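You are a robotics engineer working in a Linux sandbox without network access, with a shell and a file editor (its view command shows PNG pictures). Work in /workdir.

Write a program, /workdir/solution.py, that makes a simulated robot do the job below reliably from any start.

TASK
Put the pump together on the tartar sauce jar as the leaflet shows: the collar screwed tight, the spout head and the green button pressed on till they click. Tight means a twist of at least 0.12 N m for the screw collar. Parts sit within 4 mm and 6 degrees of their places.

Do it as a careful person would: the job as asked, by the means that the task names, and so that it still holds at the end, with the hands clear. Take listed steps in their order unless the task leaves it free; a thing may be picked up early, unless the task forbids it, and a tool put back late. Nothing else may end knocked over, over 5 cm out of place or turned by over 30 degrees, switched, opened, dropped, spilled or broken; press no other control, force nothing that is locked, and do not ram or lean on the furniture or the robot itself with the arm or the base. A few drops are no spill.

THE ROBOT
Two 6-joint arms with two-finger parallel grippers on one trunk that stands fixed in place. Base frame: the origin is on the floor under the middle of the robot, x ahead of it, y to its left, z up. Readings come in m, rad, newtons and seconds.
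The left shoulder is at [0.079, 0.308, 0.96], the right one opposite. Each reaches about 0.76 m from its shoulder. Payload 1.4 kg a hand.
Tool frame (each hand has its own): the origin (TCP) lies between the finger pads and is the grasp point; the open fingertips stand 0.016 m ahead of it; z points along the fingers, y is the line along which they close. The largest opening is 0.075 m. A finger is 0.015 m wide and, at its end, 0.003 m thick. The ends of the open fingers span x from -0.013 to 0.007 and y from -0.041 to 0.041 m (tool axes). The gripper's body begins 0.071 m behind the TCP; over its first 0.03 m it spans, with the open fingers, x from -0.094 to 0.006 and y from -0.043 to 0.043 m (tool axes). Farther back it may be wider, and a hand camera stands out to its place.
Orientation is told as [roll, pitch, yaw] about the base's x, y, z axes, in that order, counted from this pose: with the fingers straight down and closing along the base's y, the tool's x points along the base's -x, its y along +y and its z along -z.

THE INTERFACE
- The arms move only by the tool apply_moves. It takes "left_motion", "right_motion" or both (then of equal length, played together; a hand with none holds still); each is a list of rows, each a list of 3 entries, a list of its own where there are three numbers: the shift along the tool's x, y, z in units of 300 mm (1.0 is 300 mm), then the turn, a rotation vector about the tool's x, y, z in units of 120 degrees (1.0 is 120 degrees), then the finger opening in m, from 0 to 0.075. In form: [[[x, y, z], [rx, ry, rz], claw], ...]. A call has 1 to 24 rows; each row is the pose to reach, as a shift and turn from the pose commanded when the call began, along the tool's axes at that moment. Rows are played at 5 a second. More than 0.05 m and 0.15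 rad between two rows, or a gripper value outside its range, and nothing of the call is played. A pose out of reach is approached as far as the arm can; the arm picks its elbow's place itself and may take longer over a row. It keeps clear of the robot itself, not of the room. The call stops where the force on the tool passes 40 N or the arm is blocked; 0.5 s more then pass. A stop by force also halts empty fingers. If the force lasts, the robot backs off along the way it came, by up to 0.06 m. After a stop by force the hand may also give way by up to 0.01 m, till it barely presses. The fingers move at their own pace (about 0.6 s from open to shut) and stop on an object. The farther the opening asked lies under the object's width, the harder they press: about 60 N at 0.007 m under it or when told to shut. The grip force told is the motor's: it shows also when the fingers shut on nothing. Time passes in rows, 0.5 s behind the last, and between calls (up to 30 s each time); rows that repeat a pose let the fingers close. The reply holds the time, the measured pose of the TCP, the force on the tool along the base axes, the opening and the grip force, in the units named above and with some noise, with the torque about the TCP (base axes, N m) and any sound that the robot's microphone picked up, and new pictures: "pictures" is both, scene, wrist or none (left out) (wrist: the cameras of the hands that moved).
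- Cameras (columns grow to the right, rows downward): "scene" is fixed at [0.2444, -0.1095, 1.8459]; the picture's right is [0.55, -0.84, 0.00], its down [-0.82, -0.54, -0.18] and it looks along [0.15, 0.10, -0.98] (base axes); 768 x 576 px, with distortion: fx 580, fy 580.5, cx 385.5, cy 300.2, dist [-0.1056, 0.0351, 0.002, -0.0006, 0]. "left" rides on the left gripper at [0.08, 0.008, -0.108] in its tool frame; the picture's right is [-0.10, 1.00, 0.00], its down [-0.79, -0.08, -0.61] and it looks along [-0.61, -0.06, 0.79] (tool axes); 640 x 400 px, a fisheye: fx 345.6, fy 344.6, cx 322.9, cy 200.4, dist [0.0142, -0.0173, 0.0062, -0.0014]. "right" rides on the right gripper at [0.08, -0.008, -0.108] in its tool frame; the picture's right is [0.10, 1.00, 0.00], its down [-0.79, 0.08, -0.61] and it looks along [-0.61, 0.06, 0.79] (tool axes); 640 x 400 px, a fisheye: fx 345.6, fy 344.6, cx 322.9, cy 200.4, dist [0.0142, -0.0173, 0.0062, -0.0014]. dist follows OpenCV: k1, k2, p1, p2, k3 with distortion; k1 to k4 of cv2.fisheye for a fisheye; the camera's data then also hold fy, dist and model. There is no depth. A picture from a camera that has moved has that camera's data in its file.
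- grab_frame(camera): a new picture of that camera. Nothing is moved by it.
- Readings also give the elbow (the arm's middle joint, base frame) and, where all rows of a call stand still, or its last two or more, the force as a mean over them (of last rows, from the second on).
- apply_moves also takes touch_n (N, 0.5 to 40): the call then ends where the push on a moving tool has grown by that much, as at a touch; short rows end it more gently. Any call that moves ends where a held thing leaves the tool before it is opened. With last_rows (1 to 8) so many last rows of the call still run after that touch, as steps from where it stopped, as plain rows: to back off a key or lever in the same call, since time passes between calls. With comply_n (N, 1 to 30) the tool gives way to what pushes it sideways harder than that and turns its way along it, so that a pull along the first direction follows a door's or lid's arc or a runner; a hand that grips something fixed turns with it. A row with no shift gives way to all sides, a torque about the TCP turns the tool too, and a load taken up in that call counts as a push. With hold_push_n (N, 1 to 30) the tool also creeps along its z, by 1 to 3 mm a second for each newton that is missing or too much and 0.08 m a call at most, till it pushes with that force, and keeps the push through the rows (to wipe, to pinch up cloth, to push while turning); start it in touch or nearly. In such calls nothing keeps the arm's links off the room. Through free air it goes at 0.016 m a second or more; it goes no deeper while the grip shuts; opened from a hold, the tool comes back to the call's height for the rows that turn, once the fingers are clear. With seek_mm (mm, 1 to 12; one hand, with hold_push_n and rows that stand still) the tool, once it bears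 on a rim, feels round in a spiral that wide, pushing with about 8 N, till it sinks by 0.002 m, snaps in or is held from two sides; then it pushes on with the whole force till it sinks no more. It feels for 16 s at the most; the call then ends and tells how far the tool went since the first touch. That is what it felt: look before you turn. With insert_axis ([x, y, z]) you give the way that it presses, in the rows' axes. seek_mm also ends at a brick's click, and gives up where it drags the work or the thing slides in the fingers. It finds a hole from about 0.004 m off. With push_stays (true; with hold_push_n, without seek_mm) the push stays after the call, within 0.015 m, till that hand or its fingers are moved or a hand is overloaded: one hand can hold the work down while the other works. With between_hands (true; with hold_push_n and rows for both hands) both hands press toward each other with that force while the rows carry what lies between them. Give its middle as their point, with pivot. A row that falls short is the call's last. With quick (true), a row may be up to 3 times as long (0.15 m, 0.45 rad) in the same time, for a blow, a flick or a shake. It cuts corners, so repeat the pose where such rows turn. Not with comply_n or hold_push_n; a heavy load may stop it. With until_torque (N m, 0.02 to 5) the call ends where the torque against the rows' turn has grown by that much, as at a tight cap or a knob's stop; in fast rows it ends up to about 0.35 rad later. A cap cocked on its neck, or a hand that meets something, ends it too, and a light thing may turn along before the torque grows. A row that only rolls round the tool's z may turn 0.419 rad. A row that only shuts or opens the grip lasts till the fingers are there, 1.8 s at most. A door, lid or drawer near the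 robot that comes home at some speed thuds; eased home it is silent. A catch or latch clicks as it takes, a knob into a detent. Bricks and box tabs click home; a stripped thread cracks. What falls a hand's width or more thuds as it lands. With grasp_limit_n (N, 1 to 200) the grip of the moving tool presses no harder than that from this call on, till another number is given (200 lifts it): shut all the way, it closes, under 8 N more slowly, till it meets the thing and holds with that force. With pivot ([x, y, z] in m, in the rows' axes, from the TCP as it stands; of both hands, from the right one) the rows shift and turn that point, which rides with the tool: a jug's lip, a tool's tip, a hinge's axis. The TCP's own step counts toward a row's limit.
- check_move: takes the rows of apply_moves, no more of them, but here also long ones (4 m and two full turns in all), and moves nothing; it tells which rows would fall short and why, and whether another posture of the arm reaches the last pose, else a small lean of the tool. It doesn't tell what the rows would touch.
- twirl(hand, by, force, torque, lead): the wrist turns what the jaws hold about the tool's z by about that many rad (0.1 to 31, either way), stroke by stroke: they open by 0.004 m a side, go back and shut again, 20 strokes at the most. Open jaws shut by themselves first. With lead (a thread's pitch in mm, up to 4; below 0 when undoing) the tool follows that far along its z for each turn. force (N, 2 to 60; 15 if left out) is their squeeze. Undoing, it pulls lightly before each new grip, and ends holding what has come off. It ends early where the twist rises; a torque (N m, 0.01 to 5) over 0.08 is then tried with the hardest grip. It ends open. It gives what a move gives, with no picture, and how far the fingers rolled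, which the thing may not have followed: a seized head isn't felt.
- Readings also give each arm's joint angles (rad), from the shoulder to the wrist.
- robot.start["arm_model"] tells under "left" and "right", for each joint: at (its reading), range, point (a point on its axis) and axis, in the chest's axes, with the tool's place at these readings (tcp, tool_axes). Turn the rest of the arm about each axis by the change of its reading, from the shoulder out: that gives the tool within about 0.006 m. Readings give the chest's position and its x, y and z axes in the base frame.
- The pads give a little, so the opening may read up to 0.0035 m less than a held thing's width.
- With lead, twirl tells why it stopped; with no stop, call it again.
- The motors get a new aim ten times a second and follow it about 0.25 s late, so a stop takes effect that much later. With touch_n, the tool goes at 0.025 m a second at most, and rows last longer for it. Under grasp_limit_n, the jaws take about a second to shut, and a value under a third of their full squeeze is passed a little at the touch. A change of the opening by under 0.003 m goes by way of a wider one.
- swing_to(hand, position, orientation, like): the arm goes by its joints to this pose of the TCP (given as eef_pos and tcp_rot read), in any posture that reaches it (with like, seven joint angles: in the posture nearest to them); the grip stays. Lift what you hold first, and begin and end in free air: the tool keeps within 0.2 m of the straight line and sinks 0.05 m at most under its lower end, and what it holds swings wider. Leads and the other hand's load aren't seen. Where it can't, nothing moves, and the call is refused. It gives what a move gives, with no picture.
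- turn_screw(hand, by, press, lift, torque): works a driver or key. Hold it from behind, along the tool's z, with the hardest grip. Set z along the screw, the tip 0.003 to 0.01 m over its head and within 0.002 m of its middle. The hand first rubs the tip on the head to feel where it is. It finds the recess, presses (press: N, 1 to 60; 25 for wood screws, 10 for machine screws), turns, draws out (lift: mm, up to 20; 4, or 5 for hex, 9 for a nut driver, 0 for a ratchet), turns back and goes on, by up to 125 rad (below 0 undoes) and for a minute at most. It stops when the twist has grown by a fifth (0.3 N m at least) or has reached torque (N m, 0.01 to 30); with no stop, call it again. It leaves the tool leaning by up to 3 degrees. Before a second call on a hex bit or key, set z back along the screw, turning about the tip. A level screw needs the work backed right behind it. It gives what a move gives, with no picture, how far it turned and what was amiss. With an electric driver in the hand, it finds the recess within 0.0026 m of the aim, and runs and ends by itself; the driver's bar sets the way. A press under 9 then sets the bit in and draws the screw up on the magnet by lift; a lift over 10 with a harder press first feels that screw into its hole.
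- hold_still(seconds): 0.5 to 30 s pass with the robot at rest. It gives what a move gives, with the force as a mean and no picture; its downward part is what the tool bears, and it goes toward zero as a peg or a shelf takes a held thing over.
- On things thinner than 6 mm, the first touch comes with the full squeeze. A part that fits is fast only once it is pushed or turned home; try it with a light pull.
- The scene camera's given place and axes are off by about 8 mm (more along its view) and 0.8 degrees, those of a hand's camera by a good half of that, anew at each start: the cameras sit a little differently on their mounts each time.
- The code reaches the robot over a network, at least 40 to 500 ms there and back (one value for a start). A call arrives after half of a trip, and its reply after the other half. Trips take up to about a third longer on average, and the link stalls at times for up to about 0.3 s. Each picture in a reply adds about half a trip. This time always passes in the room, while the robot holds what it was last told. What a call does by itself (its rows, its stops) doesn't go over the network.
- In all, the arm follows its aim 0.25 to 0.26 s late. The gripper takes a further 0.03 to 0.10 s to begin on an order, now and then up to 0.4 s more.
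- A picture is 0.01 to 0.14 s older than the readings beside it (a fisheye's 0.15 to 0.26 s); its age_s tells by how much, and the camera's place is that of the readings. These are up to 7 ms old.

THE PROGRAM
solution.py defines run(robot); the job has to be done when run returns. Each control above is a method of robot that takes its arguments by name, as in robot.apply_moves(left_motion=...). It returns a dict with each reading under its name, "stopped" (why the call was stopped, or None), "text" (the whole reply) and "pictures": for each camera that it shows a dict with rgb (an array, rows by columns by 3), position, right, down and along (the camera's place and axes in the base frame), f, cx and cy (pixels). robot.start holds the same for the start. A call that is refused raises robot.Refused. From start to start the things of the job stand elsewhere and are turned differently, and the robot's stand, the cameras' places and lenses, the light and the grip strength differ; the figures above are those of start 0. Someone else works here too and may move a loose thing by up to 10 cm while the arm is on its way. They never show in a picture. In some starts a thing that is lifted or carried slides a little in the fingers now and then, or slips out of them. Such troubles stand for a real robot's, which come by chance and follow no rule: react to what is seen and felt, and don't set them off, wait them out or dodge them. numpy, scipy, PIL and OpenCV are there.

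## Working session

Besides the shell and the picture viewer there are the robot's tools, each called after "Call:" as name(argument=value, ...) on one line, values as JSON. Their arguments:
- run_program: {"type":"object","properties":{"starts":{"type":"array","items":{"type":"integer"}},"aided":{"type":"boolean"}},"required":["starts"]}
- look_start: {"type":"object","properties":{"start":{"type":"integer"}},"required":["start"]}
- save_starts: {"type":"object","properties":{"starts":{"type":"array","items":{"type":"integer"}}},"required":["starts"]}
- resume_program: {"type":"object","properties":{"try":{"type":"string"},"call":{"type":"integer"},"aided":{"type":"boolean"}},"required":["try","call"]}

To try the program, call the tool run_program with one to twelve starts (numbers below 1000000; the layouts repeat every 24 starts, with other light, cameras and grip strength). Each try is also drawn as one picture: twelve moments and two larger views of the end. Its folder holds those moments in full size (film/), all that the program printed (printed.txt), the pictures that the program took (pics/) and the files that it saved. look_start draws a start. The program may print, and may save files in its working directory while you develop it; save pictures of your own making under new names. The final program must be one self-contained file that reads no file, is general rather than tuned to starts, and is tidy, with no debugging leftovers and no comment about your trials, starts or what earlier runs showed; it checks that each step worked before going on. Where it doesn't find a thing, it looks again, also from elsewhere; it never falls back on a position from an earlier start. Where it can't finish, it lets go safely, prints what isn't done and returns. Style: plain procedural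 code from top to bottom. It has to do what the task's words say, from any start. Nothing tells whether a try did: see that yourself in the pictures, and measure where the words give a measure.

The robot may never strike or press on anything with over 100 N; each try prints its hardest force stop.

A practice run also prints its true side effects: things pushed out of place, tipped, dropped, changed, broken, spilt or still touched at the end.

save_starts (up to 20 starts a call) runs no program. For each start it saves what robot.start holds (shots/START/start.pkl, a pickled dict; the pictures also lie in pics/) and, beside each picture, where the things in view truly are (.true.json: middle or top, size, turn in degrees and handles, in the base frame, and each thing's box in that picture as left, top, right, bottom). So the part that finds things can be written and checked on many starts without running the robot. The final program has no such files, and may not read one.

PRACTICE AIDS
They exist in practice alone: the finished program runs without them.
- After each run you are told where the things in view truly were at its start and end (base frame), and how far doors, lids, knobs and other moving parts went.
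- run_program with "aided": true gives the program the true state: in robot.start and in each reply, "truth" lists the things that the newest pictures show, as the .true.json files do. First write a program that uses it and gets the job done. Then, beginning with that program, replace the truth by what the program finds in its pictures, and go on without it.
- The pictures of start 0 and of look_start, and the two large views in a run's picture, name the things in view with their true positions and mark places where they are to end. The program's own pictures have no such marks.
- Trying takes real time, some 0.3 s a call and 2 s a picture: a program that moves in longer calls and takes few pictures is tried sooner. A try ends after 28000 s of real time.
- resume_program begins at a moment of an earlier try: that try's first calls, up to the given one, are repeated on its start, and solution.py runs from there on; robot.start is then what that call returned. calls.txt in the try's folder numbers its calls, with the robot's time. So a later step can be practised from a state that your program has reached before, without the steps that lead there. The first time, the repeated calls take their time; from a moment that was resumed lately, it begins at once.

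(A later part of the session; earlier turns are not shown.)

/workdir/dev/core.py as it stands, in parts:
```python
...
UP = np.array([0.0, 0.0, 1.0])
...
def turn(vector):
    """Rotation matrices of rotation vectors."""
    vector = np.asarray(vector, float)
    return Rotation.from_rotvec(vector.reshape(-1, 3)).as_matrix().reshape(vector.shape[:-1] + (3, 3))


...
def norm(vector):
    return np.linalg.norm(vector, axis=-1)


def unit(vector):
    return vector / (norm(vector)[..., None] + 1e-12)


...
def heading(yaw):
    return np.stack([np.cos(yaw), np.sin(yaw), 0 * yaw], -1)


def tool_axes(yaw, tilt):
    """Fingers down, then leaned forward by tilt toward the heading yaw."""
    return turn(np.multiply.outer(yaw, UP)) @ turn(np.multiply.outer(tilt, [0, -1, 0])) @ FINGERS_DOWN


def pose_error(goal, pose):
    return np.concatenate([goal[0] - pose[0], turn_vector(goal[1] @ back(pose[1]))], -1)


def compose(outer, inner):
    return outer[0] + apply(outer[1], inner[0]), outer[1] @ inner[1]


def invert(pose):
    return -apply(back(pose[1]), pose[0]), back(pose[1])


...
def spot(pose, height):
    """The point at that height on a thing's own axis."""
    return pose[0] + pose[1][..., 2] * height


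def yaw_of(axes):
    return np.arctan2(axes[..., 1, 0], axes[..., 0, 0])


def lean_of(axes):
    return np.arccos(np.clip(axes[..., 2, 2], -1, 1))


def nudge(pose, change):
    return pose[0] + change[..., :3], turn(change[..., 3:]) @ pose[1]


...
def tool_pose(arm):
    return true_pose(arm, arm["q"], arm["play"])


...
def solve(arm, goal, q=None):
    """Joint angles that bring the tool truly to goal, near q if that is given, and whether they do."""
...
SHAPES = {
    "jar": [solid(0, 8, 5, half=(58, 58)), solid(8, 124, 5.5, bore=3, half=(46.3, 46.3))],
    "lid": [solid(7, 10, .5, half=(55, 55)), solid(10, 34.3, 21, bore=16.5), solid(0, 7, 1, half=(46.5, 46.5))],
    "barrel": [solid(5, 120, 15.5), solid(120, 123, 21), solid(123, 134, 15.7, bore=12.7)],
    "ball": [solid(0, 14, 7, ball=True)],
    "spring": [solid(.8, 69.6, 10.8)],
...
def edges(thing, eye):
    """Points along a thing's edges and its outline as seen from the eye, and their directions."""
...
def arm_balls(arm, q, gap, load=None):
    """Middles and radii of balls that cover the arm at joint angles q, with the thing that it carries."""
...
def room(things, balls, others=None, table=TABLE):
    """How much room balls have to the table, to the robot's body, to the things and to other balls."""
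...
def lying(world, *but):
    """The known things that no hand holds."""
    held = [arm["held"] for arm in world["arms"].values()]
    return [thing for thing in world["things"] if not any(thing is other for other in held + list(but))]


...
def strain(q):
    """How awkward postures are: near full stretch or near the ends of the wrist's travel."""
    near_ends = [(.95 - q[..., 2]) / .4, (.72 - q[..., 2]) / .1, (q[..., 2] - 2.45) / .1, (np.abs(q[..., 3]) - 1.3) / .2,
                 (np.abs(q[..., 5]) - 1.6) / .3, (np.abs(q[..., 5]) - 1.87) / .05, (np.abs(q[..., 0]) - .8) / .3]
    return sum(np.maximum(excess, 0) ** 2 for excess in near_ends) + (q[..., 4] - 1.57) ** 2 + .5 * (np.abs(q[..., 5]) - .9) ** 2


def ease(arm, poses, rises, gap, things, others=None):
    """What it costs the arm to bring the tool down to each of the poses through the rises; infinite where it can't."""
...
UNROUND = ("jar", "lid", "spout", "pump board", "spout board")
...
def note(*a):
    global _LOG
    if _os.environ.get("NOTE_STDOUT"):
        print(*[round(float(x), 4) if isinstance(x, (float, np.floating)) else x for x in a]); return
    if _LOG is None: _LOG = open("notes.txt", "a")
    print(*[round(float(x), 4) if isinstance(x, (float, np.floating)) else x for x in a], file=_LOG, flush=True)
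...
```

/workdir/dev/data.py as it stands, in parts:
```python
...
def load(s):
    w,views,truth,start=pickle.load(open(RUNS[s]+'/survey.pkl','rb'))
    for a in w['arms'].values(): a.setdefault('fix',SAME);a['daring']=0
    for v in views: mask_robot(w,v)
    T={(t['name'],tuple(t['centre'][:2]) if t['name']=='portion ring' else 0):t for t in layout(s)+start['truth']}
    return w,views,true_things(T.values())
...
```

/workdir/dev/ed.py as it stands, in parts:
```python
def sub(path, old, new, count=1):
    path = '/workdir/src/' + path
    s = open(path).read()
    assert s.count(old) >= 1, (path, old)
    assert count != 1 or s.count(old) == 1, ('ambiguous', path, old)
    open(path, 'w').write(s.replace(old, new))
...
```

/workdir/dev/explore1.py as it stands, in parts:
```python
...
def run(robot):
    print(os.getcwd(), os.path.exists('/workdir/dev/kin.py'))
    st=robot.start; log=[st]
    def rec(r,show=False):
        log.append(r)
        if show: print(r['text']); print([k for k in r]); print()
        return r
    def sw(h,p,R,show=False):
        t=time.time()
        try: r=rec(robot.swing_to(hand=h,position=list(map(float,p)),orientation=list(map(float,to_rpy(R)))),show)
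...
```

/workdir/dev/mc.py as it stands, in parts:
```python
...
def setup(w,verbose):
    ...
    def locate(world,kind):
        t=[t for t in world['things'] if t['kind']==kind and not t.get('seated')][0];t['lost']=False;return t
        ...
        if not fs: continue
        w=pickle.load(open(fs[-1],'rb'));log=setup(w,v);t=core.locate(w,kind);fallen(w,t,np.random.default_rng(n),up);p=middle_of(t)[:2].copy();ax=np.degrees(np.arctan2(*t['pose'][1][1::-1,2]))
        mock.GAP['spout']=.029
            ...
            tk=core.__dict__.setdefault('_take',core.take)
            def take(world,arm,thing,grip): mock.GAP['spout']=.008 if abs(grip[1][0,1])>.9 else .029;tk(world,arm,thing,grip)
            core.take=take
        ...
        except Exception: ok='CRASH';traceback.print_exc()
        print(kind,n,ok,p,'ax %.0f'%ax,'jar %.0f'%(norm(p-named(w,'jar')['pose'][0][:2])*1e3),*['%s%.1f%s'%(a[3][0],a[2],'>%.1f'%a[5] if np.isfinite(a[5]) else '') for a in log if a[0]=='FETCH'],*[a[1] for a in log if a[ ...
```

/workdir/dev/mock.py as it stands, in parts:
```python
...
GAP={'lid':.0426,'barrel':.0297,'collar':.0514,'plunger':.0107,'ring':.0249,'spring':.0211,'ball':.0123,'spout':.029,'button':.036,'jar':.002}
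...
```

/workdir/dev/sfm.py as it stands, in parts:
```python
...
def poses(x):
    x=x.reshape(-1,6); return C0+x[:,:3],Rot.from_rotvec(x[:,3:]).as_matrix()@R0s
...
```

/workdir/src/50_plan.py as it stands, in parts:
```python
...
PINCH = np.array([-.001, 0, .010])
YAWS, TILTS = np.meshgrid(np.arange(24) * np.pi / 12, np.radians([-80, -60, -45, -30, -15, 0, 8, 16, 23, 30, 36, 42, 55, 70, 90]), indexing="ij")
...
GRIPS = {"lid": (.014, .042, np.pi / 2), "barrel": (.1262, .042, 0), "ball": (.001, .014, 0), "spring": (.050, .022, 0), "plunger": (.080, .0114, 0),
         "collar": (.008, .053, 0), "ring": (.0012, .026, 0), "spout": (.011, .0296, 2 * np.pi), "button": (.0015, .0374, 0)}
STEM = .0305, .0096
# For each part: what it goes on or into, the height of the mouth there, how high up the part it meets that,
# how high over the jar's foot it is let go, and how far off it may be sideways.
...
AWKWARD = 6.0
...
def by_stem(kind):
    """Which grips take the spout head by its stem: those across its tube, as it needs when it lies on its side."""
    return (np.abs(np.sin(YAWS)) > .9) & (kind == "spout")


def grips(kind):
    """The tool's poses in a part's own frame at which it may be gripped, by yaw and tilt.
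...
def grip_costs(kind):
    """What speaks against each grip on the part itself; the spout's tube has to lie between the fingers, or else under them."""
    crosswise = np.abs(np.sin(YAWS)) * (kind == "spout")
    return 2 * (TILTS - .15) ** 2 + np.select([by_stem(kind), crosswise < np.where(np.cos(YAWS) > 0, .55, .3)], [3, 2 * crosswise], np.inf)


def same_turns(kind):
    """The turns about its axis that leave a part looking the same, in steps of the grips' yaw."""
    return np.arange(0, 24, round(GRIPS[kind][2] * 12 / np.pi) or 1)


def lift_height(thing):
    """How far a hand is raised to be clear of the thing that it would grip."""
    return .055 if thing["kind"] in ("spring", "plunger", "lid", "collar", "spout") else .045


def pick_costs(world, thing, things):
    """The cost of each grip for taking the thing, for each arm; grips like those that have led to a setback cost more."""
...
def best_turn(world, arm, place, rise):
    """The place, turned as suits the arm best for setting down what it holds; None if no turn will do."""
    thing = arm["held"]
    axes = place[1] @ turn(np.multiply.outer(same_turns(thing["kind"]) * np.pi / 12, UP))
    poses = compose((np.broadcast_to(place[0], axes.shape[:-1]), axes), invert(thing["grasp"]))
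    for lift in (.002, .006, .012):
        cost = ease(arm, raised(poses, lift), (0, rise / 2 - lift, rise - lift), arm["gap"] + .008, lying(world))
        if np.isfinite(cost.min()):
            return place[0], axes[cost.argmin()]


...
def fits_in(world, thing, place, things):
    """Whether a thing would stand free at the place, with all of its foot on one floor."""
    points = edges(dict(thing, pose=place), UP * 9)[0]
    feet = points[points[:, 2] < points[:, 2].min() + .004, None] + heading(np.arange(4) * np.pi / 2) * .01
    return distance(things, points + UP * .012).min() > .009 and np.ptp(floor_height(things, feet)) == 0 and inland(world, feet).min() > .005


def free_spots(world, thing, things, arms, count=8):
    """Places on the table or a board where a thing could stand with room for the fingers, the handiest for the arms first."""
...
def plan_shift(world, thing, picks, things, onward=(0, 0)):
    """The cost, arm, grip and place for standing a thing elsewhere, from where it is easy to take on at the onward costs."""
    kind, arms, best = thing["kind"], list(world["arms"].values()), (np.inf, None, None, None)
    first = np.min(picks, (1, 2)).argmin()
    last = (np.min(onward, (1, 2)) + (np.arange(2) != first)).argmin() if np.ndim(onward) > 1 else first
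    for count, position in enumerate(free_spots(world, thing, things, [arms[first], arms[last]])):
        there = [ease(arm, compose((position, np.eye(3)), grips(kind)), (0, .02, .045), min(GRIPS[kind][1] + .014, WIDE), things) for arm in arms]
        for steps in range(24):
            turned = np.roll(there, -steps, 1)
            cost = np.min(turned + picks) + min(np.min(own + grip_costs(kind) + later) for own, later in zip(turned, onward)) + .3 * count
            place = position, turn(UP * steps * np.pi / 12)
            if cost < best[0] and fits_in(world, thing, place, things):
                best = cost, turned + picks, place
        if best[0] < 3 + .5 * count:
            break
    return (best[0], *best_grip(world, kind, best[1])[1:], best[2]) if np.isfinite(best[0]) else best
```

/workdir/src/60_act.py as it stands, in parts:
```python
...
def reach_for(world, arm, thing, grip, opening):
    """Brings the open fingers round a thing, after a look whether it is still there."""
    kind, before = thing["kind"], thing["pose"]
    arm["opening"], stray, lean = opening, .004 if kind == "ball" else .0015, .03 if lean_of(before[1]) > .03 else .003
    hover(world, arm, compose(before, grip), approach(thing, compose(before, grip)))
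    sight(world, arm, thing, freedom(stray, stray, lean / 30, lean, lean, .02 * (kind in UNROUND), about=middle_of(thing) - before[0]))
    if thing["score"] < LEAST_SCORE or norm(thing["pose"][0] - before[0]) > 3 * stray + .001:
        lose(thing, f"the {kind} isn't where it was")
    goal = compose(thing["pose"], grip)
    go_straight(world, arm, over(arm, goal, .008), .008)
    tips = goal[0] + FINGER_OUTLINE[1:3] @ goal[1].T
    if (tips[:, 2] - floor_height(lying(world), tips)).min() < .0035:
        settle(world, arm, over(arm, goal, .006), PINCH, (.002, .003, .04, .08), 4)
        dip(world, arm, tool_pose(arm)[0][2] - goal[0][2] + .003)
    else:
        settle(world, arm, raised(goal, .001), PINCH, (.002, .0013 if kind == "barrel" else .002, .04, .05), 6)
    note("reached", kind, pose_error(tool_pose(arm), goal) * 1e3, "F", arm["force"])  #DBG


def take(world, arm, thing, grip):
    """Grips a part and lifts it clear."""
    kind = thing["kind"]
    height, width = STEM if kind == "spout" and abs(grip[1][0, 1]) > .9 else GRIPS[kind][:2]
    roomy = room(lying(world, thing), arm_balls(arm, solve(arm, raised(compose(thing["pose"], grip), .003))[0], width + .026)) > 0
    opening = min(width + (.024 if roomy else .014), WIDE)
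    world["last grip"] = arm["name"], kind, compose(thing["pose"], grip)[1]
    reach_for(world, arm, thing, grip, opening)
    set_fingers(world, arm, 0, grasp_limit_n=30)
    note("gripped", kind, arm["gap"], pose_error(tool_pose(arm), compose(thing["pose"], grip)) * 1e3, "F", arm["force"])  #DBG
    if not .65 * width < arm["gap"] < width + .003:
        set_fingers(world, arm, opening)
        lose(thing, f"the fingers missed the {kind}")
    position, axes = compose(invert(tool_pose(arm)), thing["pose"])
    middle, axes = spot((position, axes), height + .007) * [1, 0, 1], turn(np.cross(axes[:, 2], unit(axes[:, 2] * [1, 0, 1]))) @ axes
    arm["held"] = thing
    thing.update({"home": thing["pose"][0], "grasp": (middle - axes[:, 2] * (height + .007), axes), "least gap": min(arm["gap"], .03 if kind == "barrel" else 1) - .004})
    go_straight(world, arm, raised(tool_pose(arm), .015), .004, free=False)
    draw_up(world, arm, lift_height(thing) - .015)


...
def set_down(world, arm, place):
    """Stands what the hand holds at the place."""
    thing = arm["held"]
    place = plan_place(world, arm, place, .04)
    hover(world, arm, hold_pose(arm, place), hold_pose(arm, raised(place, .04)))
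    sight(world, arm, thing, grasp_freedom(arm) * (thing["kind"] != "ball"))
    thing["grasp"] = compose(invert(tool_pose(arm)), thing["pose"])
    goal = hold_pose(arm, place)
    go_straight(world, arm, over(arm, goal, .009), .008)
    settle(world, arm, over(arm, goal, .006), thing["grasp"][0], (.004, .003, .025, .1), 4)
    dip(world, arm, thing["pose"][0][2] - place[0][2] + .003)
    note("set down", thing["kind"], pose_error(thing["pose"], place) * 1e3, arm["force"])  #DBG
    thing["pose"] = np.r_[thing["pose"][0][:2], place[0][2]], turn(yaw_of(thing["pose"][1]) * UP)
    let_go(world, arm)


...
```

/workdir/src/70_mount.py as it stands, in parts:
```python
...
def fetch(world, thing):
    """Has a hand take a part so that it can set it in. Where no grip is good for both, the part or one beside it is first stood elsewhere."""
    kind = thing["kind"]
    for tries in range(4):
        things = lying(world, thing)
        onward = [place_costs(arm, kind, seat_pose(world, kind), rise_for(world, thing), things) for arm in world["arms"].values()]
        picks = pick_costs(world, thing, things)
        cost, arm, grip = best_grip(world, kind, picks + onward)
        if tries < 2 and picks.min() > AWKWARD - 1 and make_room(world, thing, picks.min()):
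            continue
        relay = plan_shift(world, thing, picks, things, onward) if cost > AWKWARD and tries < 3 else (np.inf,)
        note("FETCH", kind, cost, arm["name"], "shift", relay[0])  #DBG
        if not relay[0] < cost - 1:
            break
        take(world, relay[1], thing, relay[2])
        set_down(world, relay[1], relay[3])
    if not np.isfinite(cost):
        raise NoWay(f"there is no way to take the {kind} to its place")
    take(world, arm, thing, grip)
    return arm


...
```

```bash
cd /workdir; python3 - <<'E'
import sys; sys.path.insert(0,'/workdir/dev')
from ed import *
sub('50_plan.py','STEM = .0305, .0096\n','STEM = .0305\n')
sub('50_plan.py','STEM[0]','STEM')
sub('50_plan.py','''def same_turns(kind):''','''def body_grips(thing):
    """The tool's poses in a lying part's own frame at which the fingers come down across its longest piece, and what speaks against each."""
    part = max(SHAPES[thing["kind"]], key=lambda part: part["high"] - part["low"])
    top = np.arctan2(*(thing["pose"][1] @ part["pose"][1])[2, 1::-1])
    way, roll, lean, share = (a.ravel() for a in np.meshgrid((-1, 1), (-.22, 0, .22), (-.25, 0, .25, .5, .75), (.3, .5, .7)))
    axes = tool_axes(top + roll + np.pi * (way > 0), way * np.pi / 2 + lean)
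    pinch = np.outer(part["low"] + share * (part["high"] - part["low"]), UP) + heading(top) * .004 * (part["radius"] < .01)
    return compose(part["pose"], (pinch - axes @ PINCH, axes)), 30 * roll ** 2 + (lean - .15) ** 2 + np.abs(share - .5)


def gripped_piece(kind, grip):
    """The solid of a part on which a grip closes, and the point between the pads in that solid's frame."""
    pieces = [(part, compose(invert(part["pose"]), compose(grip, (PINCH, np.eye(3))))[0]) for part in SHAPES[kind]]
    return min(pieces, key=lambda pair: norm(pair[1] - UP * np.clip(pair[1][2], pair[0]["low"], pair[0]["high"])))


def same_turns(kind):''')
sub('50_plan.py','''arm["gap"] + .008, lying(world))
        if np.isfinite''','''arm["gap"] + .008, lying(world)) + 40 * poses[1][:, 2, 1] ** 2
        if np.isfinite''')
s=open('/workdir/src/50_plan.py').read().rstrip('\n')+'''


def plan_turn(world, thing, things, onward):
    """The cost, arm, grip and place for laying a fallen part elsewhere, turned so that it is easy to stand up or to take on at the onward costs."""
    arms, gap, best = list(world["arms"].values()), GRIPS[thing["kind"]][1] + .014, (np.inf, None, None, None)
    (holds, costs), points = body_grips(thing), edges(thing, UP * 9)[0]
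    picks = [costs + ease(arm, compose(thing["pose"], holds), (0, .015, lift_height(thing)), gap, things) for arm in arms]
    arm, picks = min(zip(arms, picks), key=lambda pair: pair[1].min())
    lie = thing["pose"][0] - np.r_[points.mean(0)[:2], points[:, 2].min() - .0005], thing["pose"][1]
    onward = np.minimum(onward, np.where((TILTS > -.8) & (TILTS < 1), 3, np.inf))
    for count, position in enumerate(free_spots(world, thing, things, [arm], 12) if np.isfinite(picks.min()) else []):
        for place in [compose((position, turn(UP * steps * np.pi / 6)), lie) for steps in range(12)]:
            later = (pick_costs(world, dict(thing, pose=place), things) + onward).min() if fits_in(world, thing, place, things) else np.inf
            if later + picks.min() < best[0]:
                cost = later + picks + ease(arm, compose(place, holds), (0, .02, .045), gap, things)
                best = min(best, (cost.min(), arm, tuple(part[cost.argmin()] for part in holds), place), key=lambda plan: plan[0])
        if best[0] < picks.min() + 5 + .5 * count:
            break
    note("TURN", thing["kind"], picks.min(), best[0], best[3] and best[3][0])  #DBG
    return best


'''
open('/workdir/src/50_plan.py','w').write(s)
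sub('60_act.py','''    kind = thing["kind"]
    height, width = STEM if kind == "spout" and abs(grip[1][0, 1]) > .9 else GRIPS[kind][:2]
''','''    kind, (piece, pinch) = thing["kind"], gripped_piece(thing["kind"], grip)
    width = GRIPS[kind][1] if kind == "barrel" else 2 * piece["radius"]
''')
sub('60_act.py','''    position, axes = compose(invert(tool_pose(arm)), thing["pose"])
    middle, axes = spot((position, axes), height + .007) * [1, 0, 1], turn(np.cross(axes[:, 2], unit(axes[:, 2] * [1, 0, 1]))) @ axes
    arm["held"] = thing
    thing.update({"home": thing["pose"][0], "grasp": (middle - axes[:, 2] * (height + .007), axes), "least gap"''','''    position, axes = compose(invert(tool_pose(arm)), compose(thing["pose"], piece["pose"]))
    middle, axes = spot((position, axes), pinch[2]) * [1, 0, 1], turn(np.cross(axes[:, 2], unit(axes[:, 2] * [1, 0, 1]))) @ axes
    arm["held"], thing["grasp"] = thing, compose((middle - axes[:, 2] * pinch[2], axes), invert(piece["pose"]))
    thing.update({"home": thing["pose"][0], "least gap"''')
sub('60_act.py','''lean, lean, .02 * (kind in UNROUND), about''','''lean, lean, .02 * (kind in UNROUND or lean_of(before[1]) > 1), about''')
sub('60_act.py','''"""Stands what the hand holds at the place."""''','''"""Puts what the hand holds down at the place."""''')
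sub('60_act.py','''    thing["pose"] = np.r_[thing["pose"][0][:2], place[0][2]], turn(yaw_of(thing["pose"][1]) * UP)
''','''    thing["pose"] = nudge(place, pose_error(thing["pose"], place) * [1, 1, 0, 0, 0, 1])
''')
sub('70_mount.py','''        relay = plan_shift(world, thing, picks, things, onward) if cost > AWKWARD and tries < 3 else (np.inf,)
''','''        relay = plan_shift(world, thing, picks, things, onward) if cost > AWKWARD and tries < 3 else (np.inf,)
        if min(cost, relay[0]) > 2 * AWKWARD and tries < 2 and lean_of(thing["pose"][1]) > 1:
            relay = min(relay, plan_turn(world, thing, things, onward), key=lambda plan: plan[0])
''')
sub('50_plan.py','''    for count, position in enumerate(free_spots(world, thing, things, [arms[first], arms[last]])):''','''    for count, position in enumerate(free_spots(world, thing, things, [arms[first], arms[last]]) if np.isfinite(np.min(picks)) else []):''')
sub('50_plan.py','''    return (np.abs(np.sin(YAWS)) > .9) & (kind == "spout")''','''    return (np.abs(np.sin(YAWS)) > .9) & (TILTS > -1.1) & (kind == "spout")''')
s=open('/workdir/dev/mc.py').read()
s=s.replace("mock.GAP['spout']=.008 if abs(grip[1][0,1])>.9 else .029","mock.GAP['spout']=2*gripped_piece('spout',grip)[0]['radius']-.001")
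s=s.replace("*[a[1] for a in log if a[0]=='CLEAR']","*[a[1] for a in log if a[0]=='CLEAR'],*['T%.1f/%.1f'%a[2:4] for a in log if a[0]=='TURN'][-2:]")
s=s.replace("'%.0fs'%","'%.0fs'%").replace("log=setup(w,v);t=","log=setup(w,v);core.label_side=lambda w:0;t=")
open('/workdir/dev/mc.py','w').write(s)
E
cat src/65_jar.py; dev/build.sh dev/t_job.py; cd dev; (timeout 350 python3 mc.py plunger,spring $(seq 0 11) > /tmp/a.txt 2>&1 &  timeout 350 python3 mc.py barrel,spout $(seq 0 11) > /tmp/b.txt 2>&1; wait); cat /tmp/a.txt /tmp/b.txt | sed 's/\(linf \)\{2,\}/linf* /'| cut -c1-150
```

```text
# ---------------------------------------------------------------- bringing the jar within reach

PRINTED = .02


def label_side(world):
    """Which of the jar's sides bears the label; sides that haven't shown yet are looked at."""
    jar = named(world, "jar")
    for tries in range(9):
        prints = np.array([np.median(seen) if seen else np.nan for seen in jar["print"]])
        unseen = np.flatnonzero(np.isnan(prints))
        if (prints > PRINTED).any() or not len(unseen):
            return np.nanargmax(prints)
        if len(unseen) == 1:
            return unseen[0]
        outward = yaw_of(jar["pose"][1]) + (unseen[tries // 2 % len(unseen)] - 1) * np.pi / 2
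        arm = list(world["arms"].values())[tries % 2]
        park(world, other_arm(world, arm))
        if watch(world, arm, spot(jar["pose"], .07) + heading(outward) * .06, outward + np.pi, slopes=(.6, .4, .8), distances=(.18, .22, .28)):
            read_label(world, look(world, arm))
    raise Setback("the jar's label can't be seen")


def outline(jar, positions):
    """Points round the jar's foot, with the jar at each of the positions."""
    return positions[..., None, :] + (SHAPES["jar"][0]["points"][:48] + UP * .004) @ jar["pose"][1].T


def in_the_way(jar, goals, things, margin):
    """For each goal, which of the things the jar would come too near to on its way there."""
    ways = np.linspace(jar["pose"][0], goals, 9, axis=1)
    gone, found = norm(ways - jar["pose"][0]), []
    for thing in things:
        far = np.min([distance([thing], outline(jar, ways) * [1, 1, 0] + UP * height, within=.04) for height in (TABLE + .004, middle_of(thing)[2])], (0, 3))
        inside = distance([dict(jar, pose=(np.zeros(3), jar["pose"][1]))], middle_of(thing) - ways) < 0
        found.append((inside | (far < np.minimum(far[:, :1] - .002 + .12 * gone, margin))).any(1))
    return np.array(found).T


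def pump_ghost(jar, position, until):
    """The pump as it will be, with the jar at the position, when a part's turn has come; its spout may point to any side."""
    kinds = [kind for kind in PARTS[:PARTS.index(until)] if kind not in DROP_IN]
    return [dict(jar, pose=(position, jar["pose"][1]))] + [
        dict(kind=kind, pose=(position + UP * MOUNTS[kind][3], jar["pose"][1] @ turn(UP * side * np.pi / 2)))
        for kind in kinds for side in range(4 if kind == "spout" else 1)]


def hemmed_in(world, jar, goal):
    """The parts that are better taken away before the pump stands at goal, and the cost of those that then stay hard to take."""
    fixed, parts, cost = [thing for thing in lying(world, jar) if thing["kind"] not in GRIPS], [], 0
    for thing in [thing for thing in loose_parts(world) if norm(thing["pose"][0] - goal) < .19]:
        later = pick_costs(world, thing, fixed + pump_ghost(jar, goal, thing["kind"])).min()
        if later > 2.8:
            now = pick_costs(world, thing, fixed + [jar]).min()
            parts += [thing] * int(now < later - 1)
            cost += min(now + 1, later, 20) - 2.8 if min(now + 1, later) > 2.8 else 0
    return parts, cost


def spout_cost(world, jar, goal):
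    """How awkward it would be to press the spout on with the jar at goal."""
    seat = goal + UP * MOUNTS["spout"][3], jar["pose"][1] @ turn(UP * label_side(world) * np.pi / 2)
    things = [thing for thing in world["things"] if thing["kind"] == "leaflet"] + pump_ghost(jar, goal, "spout")
    return min((place_costs(arm, "spout", seat, .036, things) + grip_costs("spout")).min() for arm in world["arms"].values())


def jar_goal(world, jar):
    """The place between the boards that is best for working on the jar, counting the parts that have to make way, and those parts."""
    goals = np.vstack([jar["pose"][0], GRID[24:70:3, 100:200:3].reshape(-1, 3)])
    near, far = np.sort([norm(goals[:, :2] - arm["points"][0][:2]) for arm in world["arms"].values()], 0)
    cost = 60 * np.maximum(near - JAR_REACH, 0) + 20 * np.maximum(far - .52, 0) + 3 * norm(goals - goals[0]) + (norm(goals - goals[0]) > 0)
    cost[1:] += 200 * np.maximum(-inland(world, outline(jar, goals[1:])).min(-1), 0)
    goals, cost = goals[np.argsort(cost)[:250]], np.sort(cost)[:250]
    things = [thing for thing in lying(world, jar) if thing["kind"] != "leaflet"]
    weights = np.array([20 if "board" in thing["kind"] else 1.2 if thing["kind"] in ("ball", "spring", "lid") else .7 for thing in things])
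    blocking = in_the_way(jar, goals, things, .012)
    cost += (.9 * blocking + .1 * in_the_way(jar, goals, things, .025)) @ weights
    best = np.inf, None, None
    for _ in range(20):
        k = cost.argmin()
        if cost[k] >= best[0]:
            break
        hemmed, extra = hemmed_in(world, jar, goals[k])
        moved = blocking[k] | [any(thing is other for other in hemmed) for thing in things]
        total = cost[k] + extra + (moved & ~blocking[k]) @ weights + np.clip(spout_cost(world, jar, goals[k]) - 2.2, 0, 20)
        note("  goal", goals[k], cost[k], total, [thing["kind"] for thing in hemmed])  #DBG
        if total < best[0]:
            best = total, goals[k], [thing for thing, must in zip(things, moved) if must and thing["kind"] in GRIPS]
        cost[(norm(goals - goals[k]) < .02) & (norm(goals - jar["pose"][0]) > 0) | (np.arange(len(cost)) == k)] = np.inf
    note("jar goal", best[1], "from", jar["pose"][0], best[0], *np.sort([norm(best[1][:2] - arm["points"][0][:2]) for arm in world["arms"].values()]))  #DBG
    return best[1:]


def clear_way(world, jar, goal, parts):
    """Stands the parts elsewhere, and those that lean on the jar, the easiest first."""
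    ghosts = [dict(jar, pose=(position, jar["pose"][1])) for position in np.linspace(jar["pose"][0], goal, 4)[1:3]]
    parts = [thing for thing in loose_parts(world) if any(thing is other for other in parts)
             or lean_of(thing["pose"][1]) > .4 and distance([jar], edges(thing, UP)[0]).min() < .004]
    while parts:
        thing = parts.pop(np.argmin([pick_costs(world, thing, lying(world, thing)).min() for thing in parts]))
        if not move_away(world, thing, ghosts + pump_ghost(jar, goal, thing["kind"])) and in_the_way(jar, goal[None], [thing], .006).any():
            raise NoWay(f"the {thing['kind']} can't be taken out of the jar's way")


def wall_grips():
    """The tool's poses in the jar's own frame at which it pinches the middle of a wall, above the sauce."""
    yaw, tilt, side = (a.ravel() for a in np.meshgrid(np.arange(4) * np.pi / 2, np.radians([10, 20, 30, 38, 46, 54, 61]), [-1, 1]))
    axes = tool_axes(yaw, tilt)
    return heading(yaw + side * np.pi / 2) * .0505 + UP * (.105 + .006 * np.cos(tilt) + .007 * np.sin(tilt))[:, None] - axes @ PINCH, axes


def drag(world, jar, goal):
    """Draws the jar over the table by one of its walls."""
    arms, things, grips = list(world["arms"].values()), lying(world, jar), wall_grips()
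    costs = 0
    for position in np.linspace(jar["pose"][0], goal, 3):
        poses, around = compose((position, jar["pose"][1]), grips), things + [dict(jar, pose=(position - UP * .03, jar["pose"][1]))]
        costs += np.array([np.maximum(ease(arm, poses, (0,), .03, around), ease(arm, raised(approach(jar, poses), -.03), (.03,), .03, around)) for arm in arms])
    if not np.isfinite(costs.min()):
        raise NoWay("the jar is out of reach")
    index, k = np.unravel_index(costs.argmin(), costs.shape)
    arm = arms[index]
    note("DRAG", arm["name"], k, costs.min(1), jar["pose"][0], goal)  #DBG
    park(world, other_arm(world, arm))
    reach_for(world, arm, jar, (grips[0][k], grips[1][k]), .03)
    set_fingers(world, arm, 0, grasp_limit_n=60)
    start = tool_pose(arm)
    grasp, end, pull = compose(invert(start), jar["pose"]), start[0] + goal - jar["pose"][0], np.zeros(6)
    for _ in range(20):
        rest = end - tool_pose(arm)[0]
        if norm(rest[:2]) < .008:
            break
        step = rest * min(1, .03 / norm(rest))
        q = solve(arm, (tool_pose(arm)[0] + step * [1, 1, 0] + rest * UP, start[1]), arm["q"])[0]
        stopped = command(world, {arm["name"]: list(np.linspace(arm["aim"], q + pull, 5)[1:])})["stopped"]
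        pull = .9 * (arm["aim"] - arm["q"])
        note("  drag", rest * 1e3, pose_error(tool_pose(arm), (end, start[1])) * 1e3, "F", arm["force"], arm["gap"])  #DBG
        if stopped or norm(arm["force"][:2]) > 28:
            break
    command(world, {arm["name"]: list(np.linspace(arm["aim"], arm["q"], 4)[1:])})
    position, axes = compose(tool_pose(arm), grasp)
    jar["pose"] = np.r_[position[:2], TABLE], turn(yaw_of(axes) * UP)
    set_fingers(world, arm, .03)
    go_straight(world, arm, approach(jar, tool_pose(arm)), .008, free=False)
    sight(world, arm, jar, freedom(.005, .005, .0003, .001, .001, .06))
    if jar["score"] < LEAST_SCORE:
        lose(jar, "the jar isn't where it was drawn to")


def bring_jar(world):
    """Has the jar stand free where both arms can work on it."""
    for _ in range(3):
        jar = locate(world, "jar")
        goal, parts = jar_goal(world, jar)
        clear_way(world, jar, goal, parts)
        if norm(goal - jar["pose"][0]) < .015:
            return
        drag(world, jar, goal)

plunger 0 OK [0.52 0.11] ax -26 jar 84 linf linf>13.7 l5.3 Tinf/inf T8.0/13.7 ake the plunger to its place 4s
plunger 1 OK [ 0.48 -0.06] ax 11 jar 109 linf>7.9 r5.6 T1.8/7.9 2s
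plunger 2 OK [ 0.55 -0.2 ] ax 42 jar 130 linf>5.8 r3.8 T0.3/5.8 2s
plunger 3 OK [ 0.49 -0.09] ax 79 jar 141 l18.7>7.0 l1.1 4s
plunger 4 OK [ 0.5  -0.24] ax -92 jar 196 r5.6 0s
plunger 6 FAIL [ 0.51 -0.04] ax -19 jar 105 linf* Tinf/inf Tinf/inf ake the plunger to its place 1s
plunger 7 OK [ 0.54 -0.1 ] ax 14 jar 211 linf>7.2 r8.5>3.5 r2.2 T0.9/7.2 2s
plunger 8 OK [ 0.48 -0.1 ] ax 7 jar 133 linf>6.5 r5.3 T0.5/6.5 1s
plunger 9 OK [ 0.53 -0.08] ax 34 jar 139 linf>7.3 r5.6 T0.6/7.3 2s
plunger 10 OK [ 0.53 -0.13] ax 24 jar 190 linf>4.1 l3.3 T0.5/4.1 4s
plunger 11 OK [ 0.6  -0.14] ax 59 jar 173 linf>8.3 r5.3 T0.7/8.3 2s
spring 0 OK [0.4  0.23] ax 146 jar 173 l4.9 0s
spring 1 OK [0.51 0.08] ax -114 jar 106 linf>3.1 l2.6 T0.4/3.1 3s
spring 2 OK [0.33 0.01] ax 61 jar 168 l3.5 1s
spring 3 FAIL [0.47 0.09] ax 116 jar 88 linf* Tinf/inf Tinf/inf take the spring to its place 1s
spring 4 OK [0.3 0. ] ax 64 jar 158 l2.7 2s
spring 6 OK [0.34 0.1 ] ax 161 jar 125 linf>4.3 r2.4 T1.7/4.3 3s
spring 7 OK [0.35 0.06] ax -143 jar 113 l4.0 1s
spring 8 OK [0.32 0.01] ax -141 jar 134 r8.7 2s
spring 9 OK [0.5 0.2] ax 91 jar 199 l2.6 1s
spring 10 OK [0.32 0.08] ax -130 jar 118 l5.9 1s
spring 11 OK [0.55 0.35] ax -121 jar 420 l4.3 0s
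barrel 0 OK [0.41 0.29] ax 170 jar 232 linf>2.0 l1.7 T0.3/2.0 1s
barrel 1 OK [0.42 0.12] ax 7 jar 90 l18.4>7.3 l0.5 2s
barrel 2 OK [ 0.38 -0.  ] ax 170 jar 132 r24.2>7.8 r0.6 2s
barrel 3 OK [0.45 0.27] ax 177 jar 256 l5.3 1s
barrel 4 OK [0.46 0.19] ax -142 jar 248 l2.0 l3.5 he fingers missed the barrel 2s
barrel 5 OK [0.57 0.04] ax -39 jar 155 linf>8.4 l7.6>7.6 T0.6/8.4 2s
barrel 6 OK [0.39 0.18] ax -9 jar 189 l18.3>8.4 l0.6 2s
barrel 7 OK [0.42 0.29] ax 107 jar 198 l4.6 1s
barrel 8 OK [0.36 0.14] ax -168 jar 147 linf>3.8 l3.4 T0.3/3.8 1s
barrel 9 OK [0.44 0.2 ] ax -39 jar 188 l17.9>8.1 l0.7 spring 2s
barrel 10 FAIL [0.58 0.08] ax 24 jar 171 linf* Tinf/inf Tinf/inf take the barrel to its place 1s
barrel 11 OK [ 0.34 -0.  ] ax -72 jar 125 linf>5.3 r4.6 T0.6/5.3 2s
spout 0 OK [ 0.45 -0.14] ax -69 jar 202 linf>7.2 r1.9 2s
spout 1 OK [ 0.38 -0.21] ax -158 jar 243 linf>8.6 linf>7.0 r1.5 T0.1/8.6 4s
spout 2 OK [ 0.35 -0.4 ] ax 151 jar 309 linf>8.7 linf>7.3 r1.4 T0.0/8.7 3s
spout 3 OK [ 0.34 -0.09] ax -81 jar 132 linf>8.9 r1.9 2s
spout 4 OK [ 0.46 -0.24] ax 59 jar 182 linf>8.6 linf>6.4 r1.2 T0.0/8.6 3s
spout 6 OK [ 0.38 -0.16] ax 110 jar 162 linf>9.0 linf>7.0 r1.5 T0.3/9.0 3s
spout 7 FAIL [ 0.71 -0.21] ax 32 jar 397 linf* Tinf/inf Tinf/inf  take the spout to its place 1s
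spout 9 OK [ 0.42 -0.08] ax 105 jar 101 linf>15.8 linf>7.3 r1.5 T7.4/15.8 4s
spout 10 OK [ 0.47 -0.12] ax 61 jar 148 linf>9.0 r20.1>7.2 r1.8 T0.4/9.0 3s
spout 11 OK [ 0.52 -0.31] ax 149 jar 260 r19.7>6.8 r1.3 2s
```

```bash
cd /workdir/dev; (timeout 500 python3 mc.py ball,ring,lid,barrel -u $(seq 0 23) > /tmp/a.txt 2>&1 &  timeout 500 python3 mc.py collar,button,spout,spring -u $(seq 0 23) > /tmp/b.txt 2>&1; wait); cat /tmp/a.txt /tmp/b.txt | awk '{print $1,$3}' | sort | uniq -c;  cat /tmp/a.txt /tmp/b.txt | grep -v " OK "| sed 's/\(linf \)\{2,\}/linf* /'| cut -c1-110; grep -E "CLEAR|jar goal|set down|DRAG|FETCH ball|^grip ball" ../runs/030_start65/notes.txt | head -14 | cut -c1-150
```

```text
      7 ball FAIL
     17 ball OK
     24 barrel OK
     20 button OK
     20 collar OK
     24 lid OK
     20 ring OK
     20 spout OK
     22 spring OK
ball 2 FAIL [ 0.54 -0.13] ax 0 jar 90 linf* o take the ball to its place 2s
ball 3 FAIL [0.35 0.08] ax 0 jar 80 linf* o take the ball to its place 4s
ball 5 FAIL [0.33 0.04] ax 0 jar 79 linf* o take the ball to its place 5s
ball 13 FAIL [ 0.48 -0.  ] ax 0 jar 75 linf* o take the ball to its place 5s
ball 14 FAIL [ 0.53 -0.09] ax 0 jar 74 linf* o take the ball to its place 3s
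ball 17 FAIL [0.34 0.05] ax 0 jar 76 linf* o take the ball to its place 5s
ball 20 FAIL [ 0.39 -0.02] ax 0 jar 82 linf* o take the ball to its place 8s
jar goal [0.4  0.02 0.74] from [0.57 0.01 0.74] 4.6166 0.443 0.4642
CLEAR button 0.3787 [0.34 0.04 0.74] [0.47 0.18 0.75]
set down button [ 0.46 -1.48  0.95 -0.45 -8.49  1.2 ] [-1.8 -0.1  3.8]
grip ball [0.68 1.83] [30.  8.]
CLEAR ball 0.7112 [0.44 0.08 0.74] [0.32 0.12 0.74]
set down ball [ -0.41  -2.04   3.39  -9.07 -13.83  -4.08] [-1.8  1.3  7.2]
CLEAR spring 0.8162 [0.42 0.01 0.74] [ 0.32 -0.11  0.74]
set down spring [  2.39  -0.28   5.03   5.77 -12.51  -4.17] [-0.4 -0.7  8.9]
DRAG left 22 [0.59 0.94] [0.57 0.01 0.74] [0.4  0.02 0.74]
jar goal [0.41 0.02 0.74] from [0.41 0.02 0.74] 0.0 0.4472 0.4779
grip ball [inf inf] [  0. -60.]
FETCH ball inf left shift inf
grip ball [inf inf] [  0. -60.]
FETCH ball inf left shift inf
```

```bash
cd /workdir/dev; cat > c65.py <<'E'
from mc import *
import collections
w=pickle.load(open('/workdir/runs/030_start65/cp187_setting_the_barrel_in.pkl','rb'));log=setup(w,0);t=core.locate(w,'ball');kind='ball'
for o in w['things']: print(o['kind'],(o['pose'][0]*1e3).round(),round(np.degrees(yaw_of(o['pose'][1]))))
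things=lying(w,t);poses=compose(t['pose'],grips(kind))
for name,arm in w['arms'].items():
    q,r=solve(arm,poses);r&=grip_costs(kind)<6;q=q[r];B=arm_balls(arm,q,.028)
    rs={o['kind']+str(i):room([o],B,None,-9) for i,o in enumerate(things)};rs['table']=room([],B)
    tot=np.min(list(rs.values()),0)
    for k in np.argsort(-tot)[:5]: print(name,np.degrees([YAWS[r][k],TILTS[r][k]]),{a:round(b[k]*1e3,1) for a,b in rs.items() if b[k]<.003},strain(q[k]))
E
timeout 100 python3 c65.py
```

```text
leaflet [725. 120. 740.] -10
pump board [473. 244. 740.] 1
spout board [ 479. -211.  740.] -1
jar [413.  25. 741.] 31
lid [412.  26. 860.] -148
ring [ 432. -107.  748.] 53
ring [ 406. -370.  741.] -85
button [472. 179. 748.] 165
spout [ 473. -189.  748.] 94
spring [ 318. -108.  740.] -135
barrel [413.  27. 778.] -9
plunger [ 560. -149.  748.] 33
collar [ 484. -387.  741.] 61
ball [316. 118. 740.] -120
left [180. -30.] {'table': np.float64(1.5)} 0.3076056114866341
left [  0. -30.] {'table': np.float64(1.5)} 0.705287737246803
left [165. -30.] {'table': np.float64(1.5)} 0.2091080219623844
left [195. -30.] {'table': np.float64(1.5)} 0.46325280186786777
left [150. -30.] {'table': np.float64(1.5)} 0.15820100156405117
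right [300. -15.] {'table': np.float64(1.2)} 3.6545276161106237
right [150.   0.] {'table': np.float64(1.0)} 3.4529117492897723
right [180.   8.] {'table': np.float64(0.9)} 0.8450138924651955
right [195.   8.] {'table': np.float64(0.9)} 0.7377077005164954
right [165.   8.] {'table': np.float64(0.9)} 0.62275607152291
```

```bash
cd /workdir/dev; cat > c65.py <<'E'
from mc import *
w=pickle.load(open('/workdir/runs/030_start65/cp187_setting_the_barrel_in.pkl','rb'));log=setup(w,0);t=core.locate(w,'ball');kind='ball'
things=lying(w,t);print(t['pose'],pick_costs(w,t,things).min((1,2)))
E
timeout 100 python3 c65.py; grep -n -A14 "CHECKPOINT setting_the_barrel" ../runs/030_start65/notes.txt | cut -c1-200; cat ../runs/030_start65/printed.txt | head
```

```text
(array([0.32, 0.12, 0.74]), array([[-0.5 ,  0.86,  0.  ],
       [-0.86, -0.5 ,  0.  ],
       [ 0.  ,  0.  ,  1.  ]])) [0.65 1.1 ]
293:CHECKPOINT setting_the_barrel_in call 187 t 395.7 cpu 106.8514
294-grip ball [inf inf] [  0. -60.]
295-FETCH ball inf left shift inf
296-SETBACK there is no way to take the ball to its place 
297-grip ball [inf inf] [  0. -60.]
298-FETCH ball inf left shift inf
299-SETBACK there is no way to take the ball to its place 
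300-grip ball [inf inf] [  0. -60.]
301-FETCH ball inf left shift inf
302-SETBACK there is no way to take the ball to its place 
303-grip ball [inf inf] [  0. -60.]
304-FETCH ball inf left shift inf
305-SETBACK there is no way to take the ball to its place 
306-grip ball [inf inf] [  0. -60.]
307-FETCH ball inf left shift inf
Setback: there is no way to take the ball to its place.
Setback: there is no way to take the ball to its place.
Setback: there is no way to take the ball to its place.
Setback: there is no way to take the ball to its place.
Setback: there is no way to take the ball to its place.
Not done: setting the ball in, setting the spring in, setting the plunger in, setting the collar in, screwing the collar tight, setting the ring in, setting the ring in, setting the spout in, setting the button in.
```

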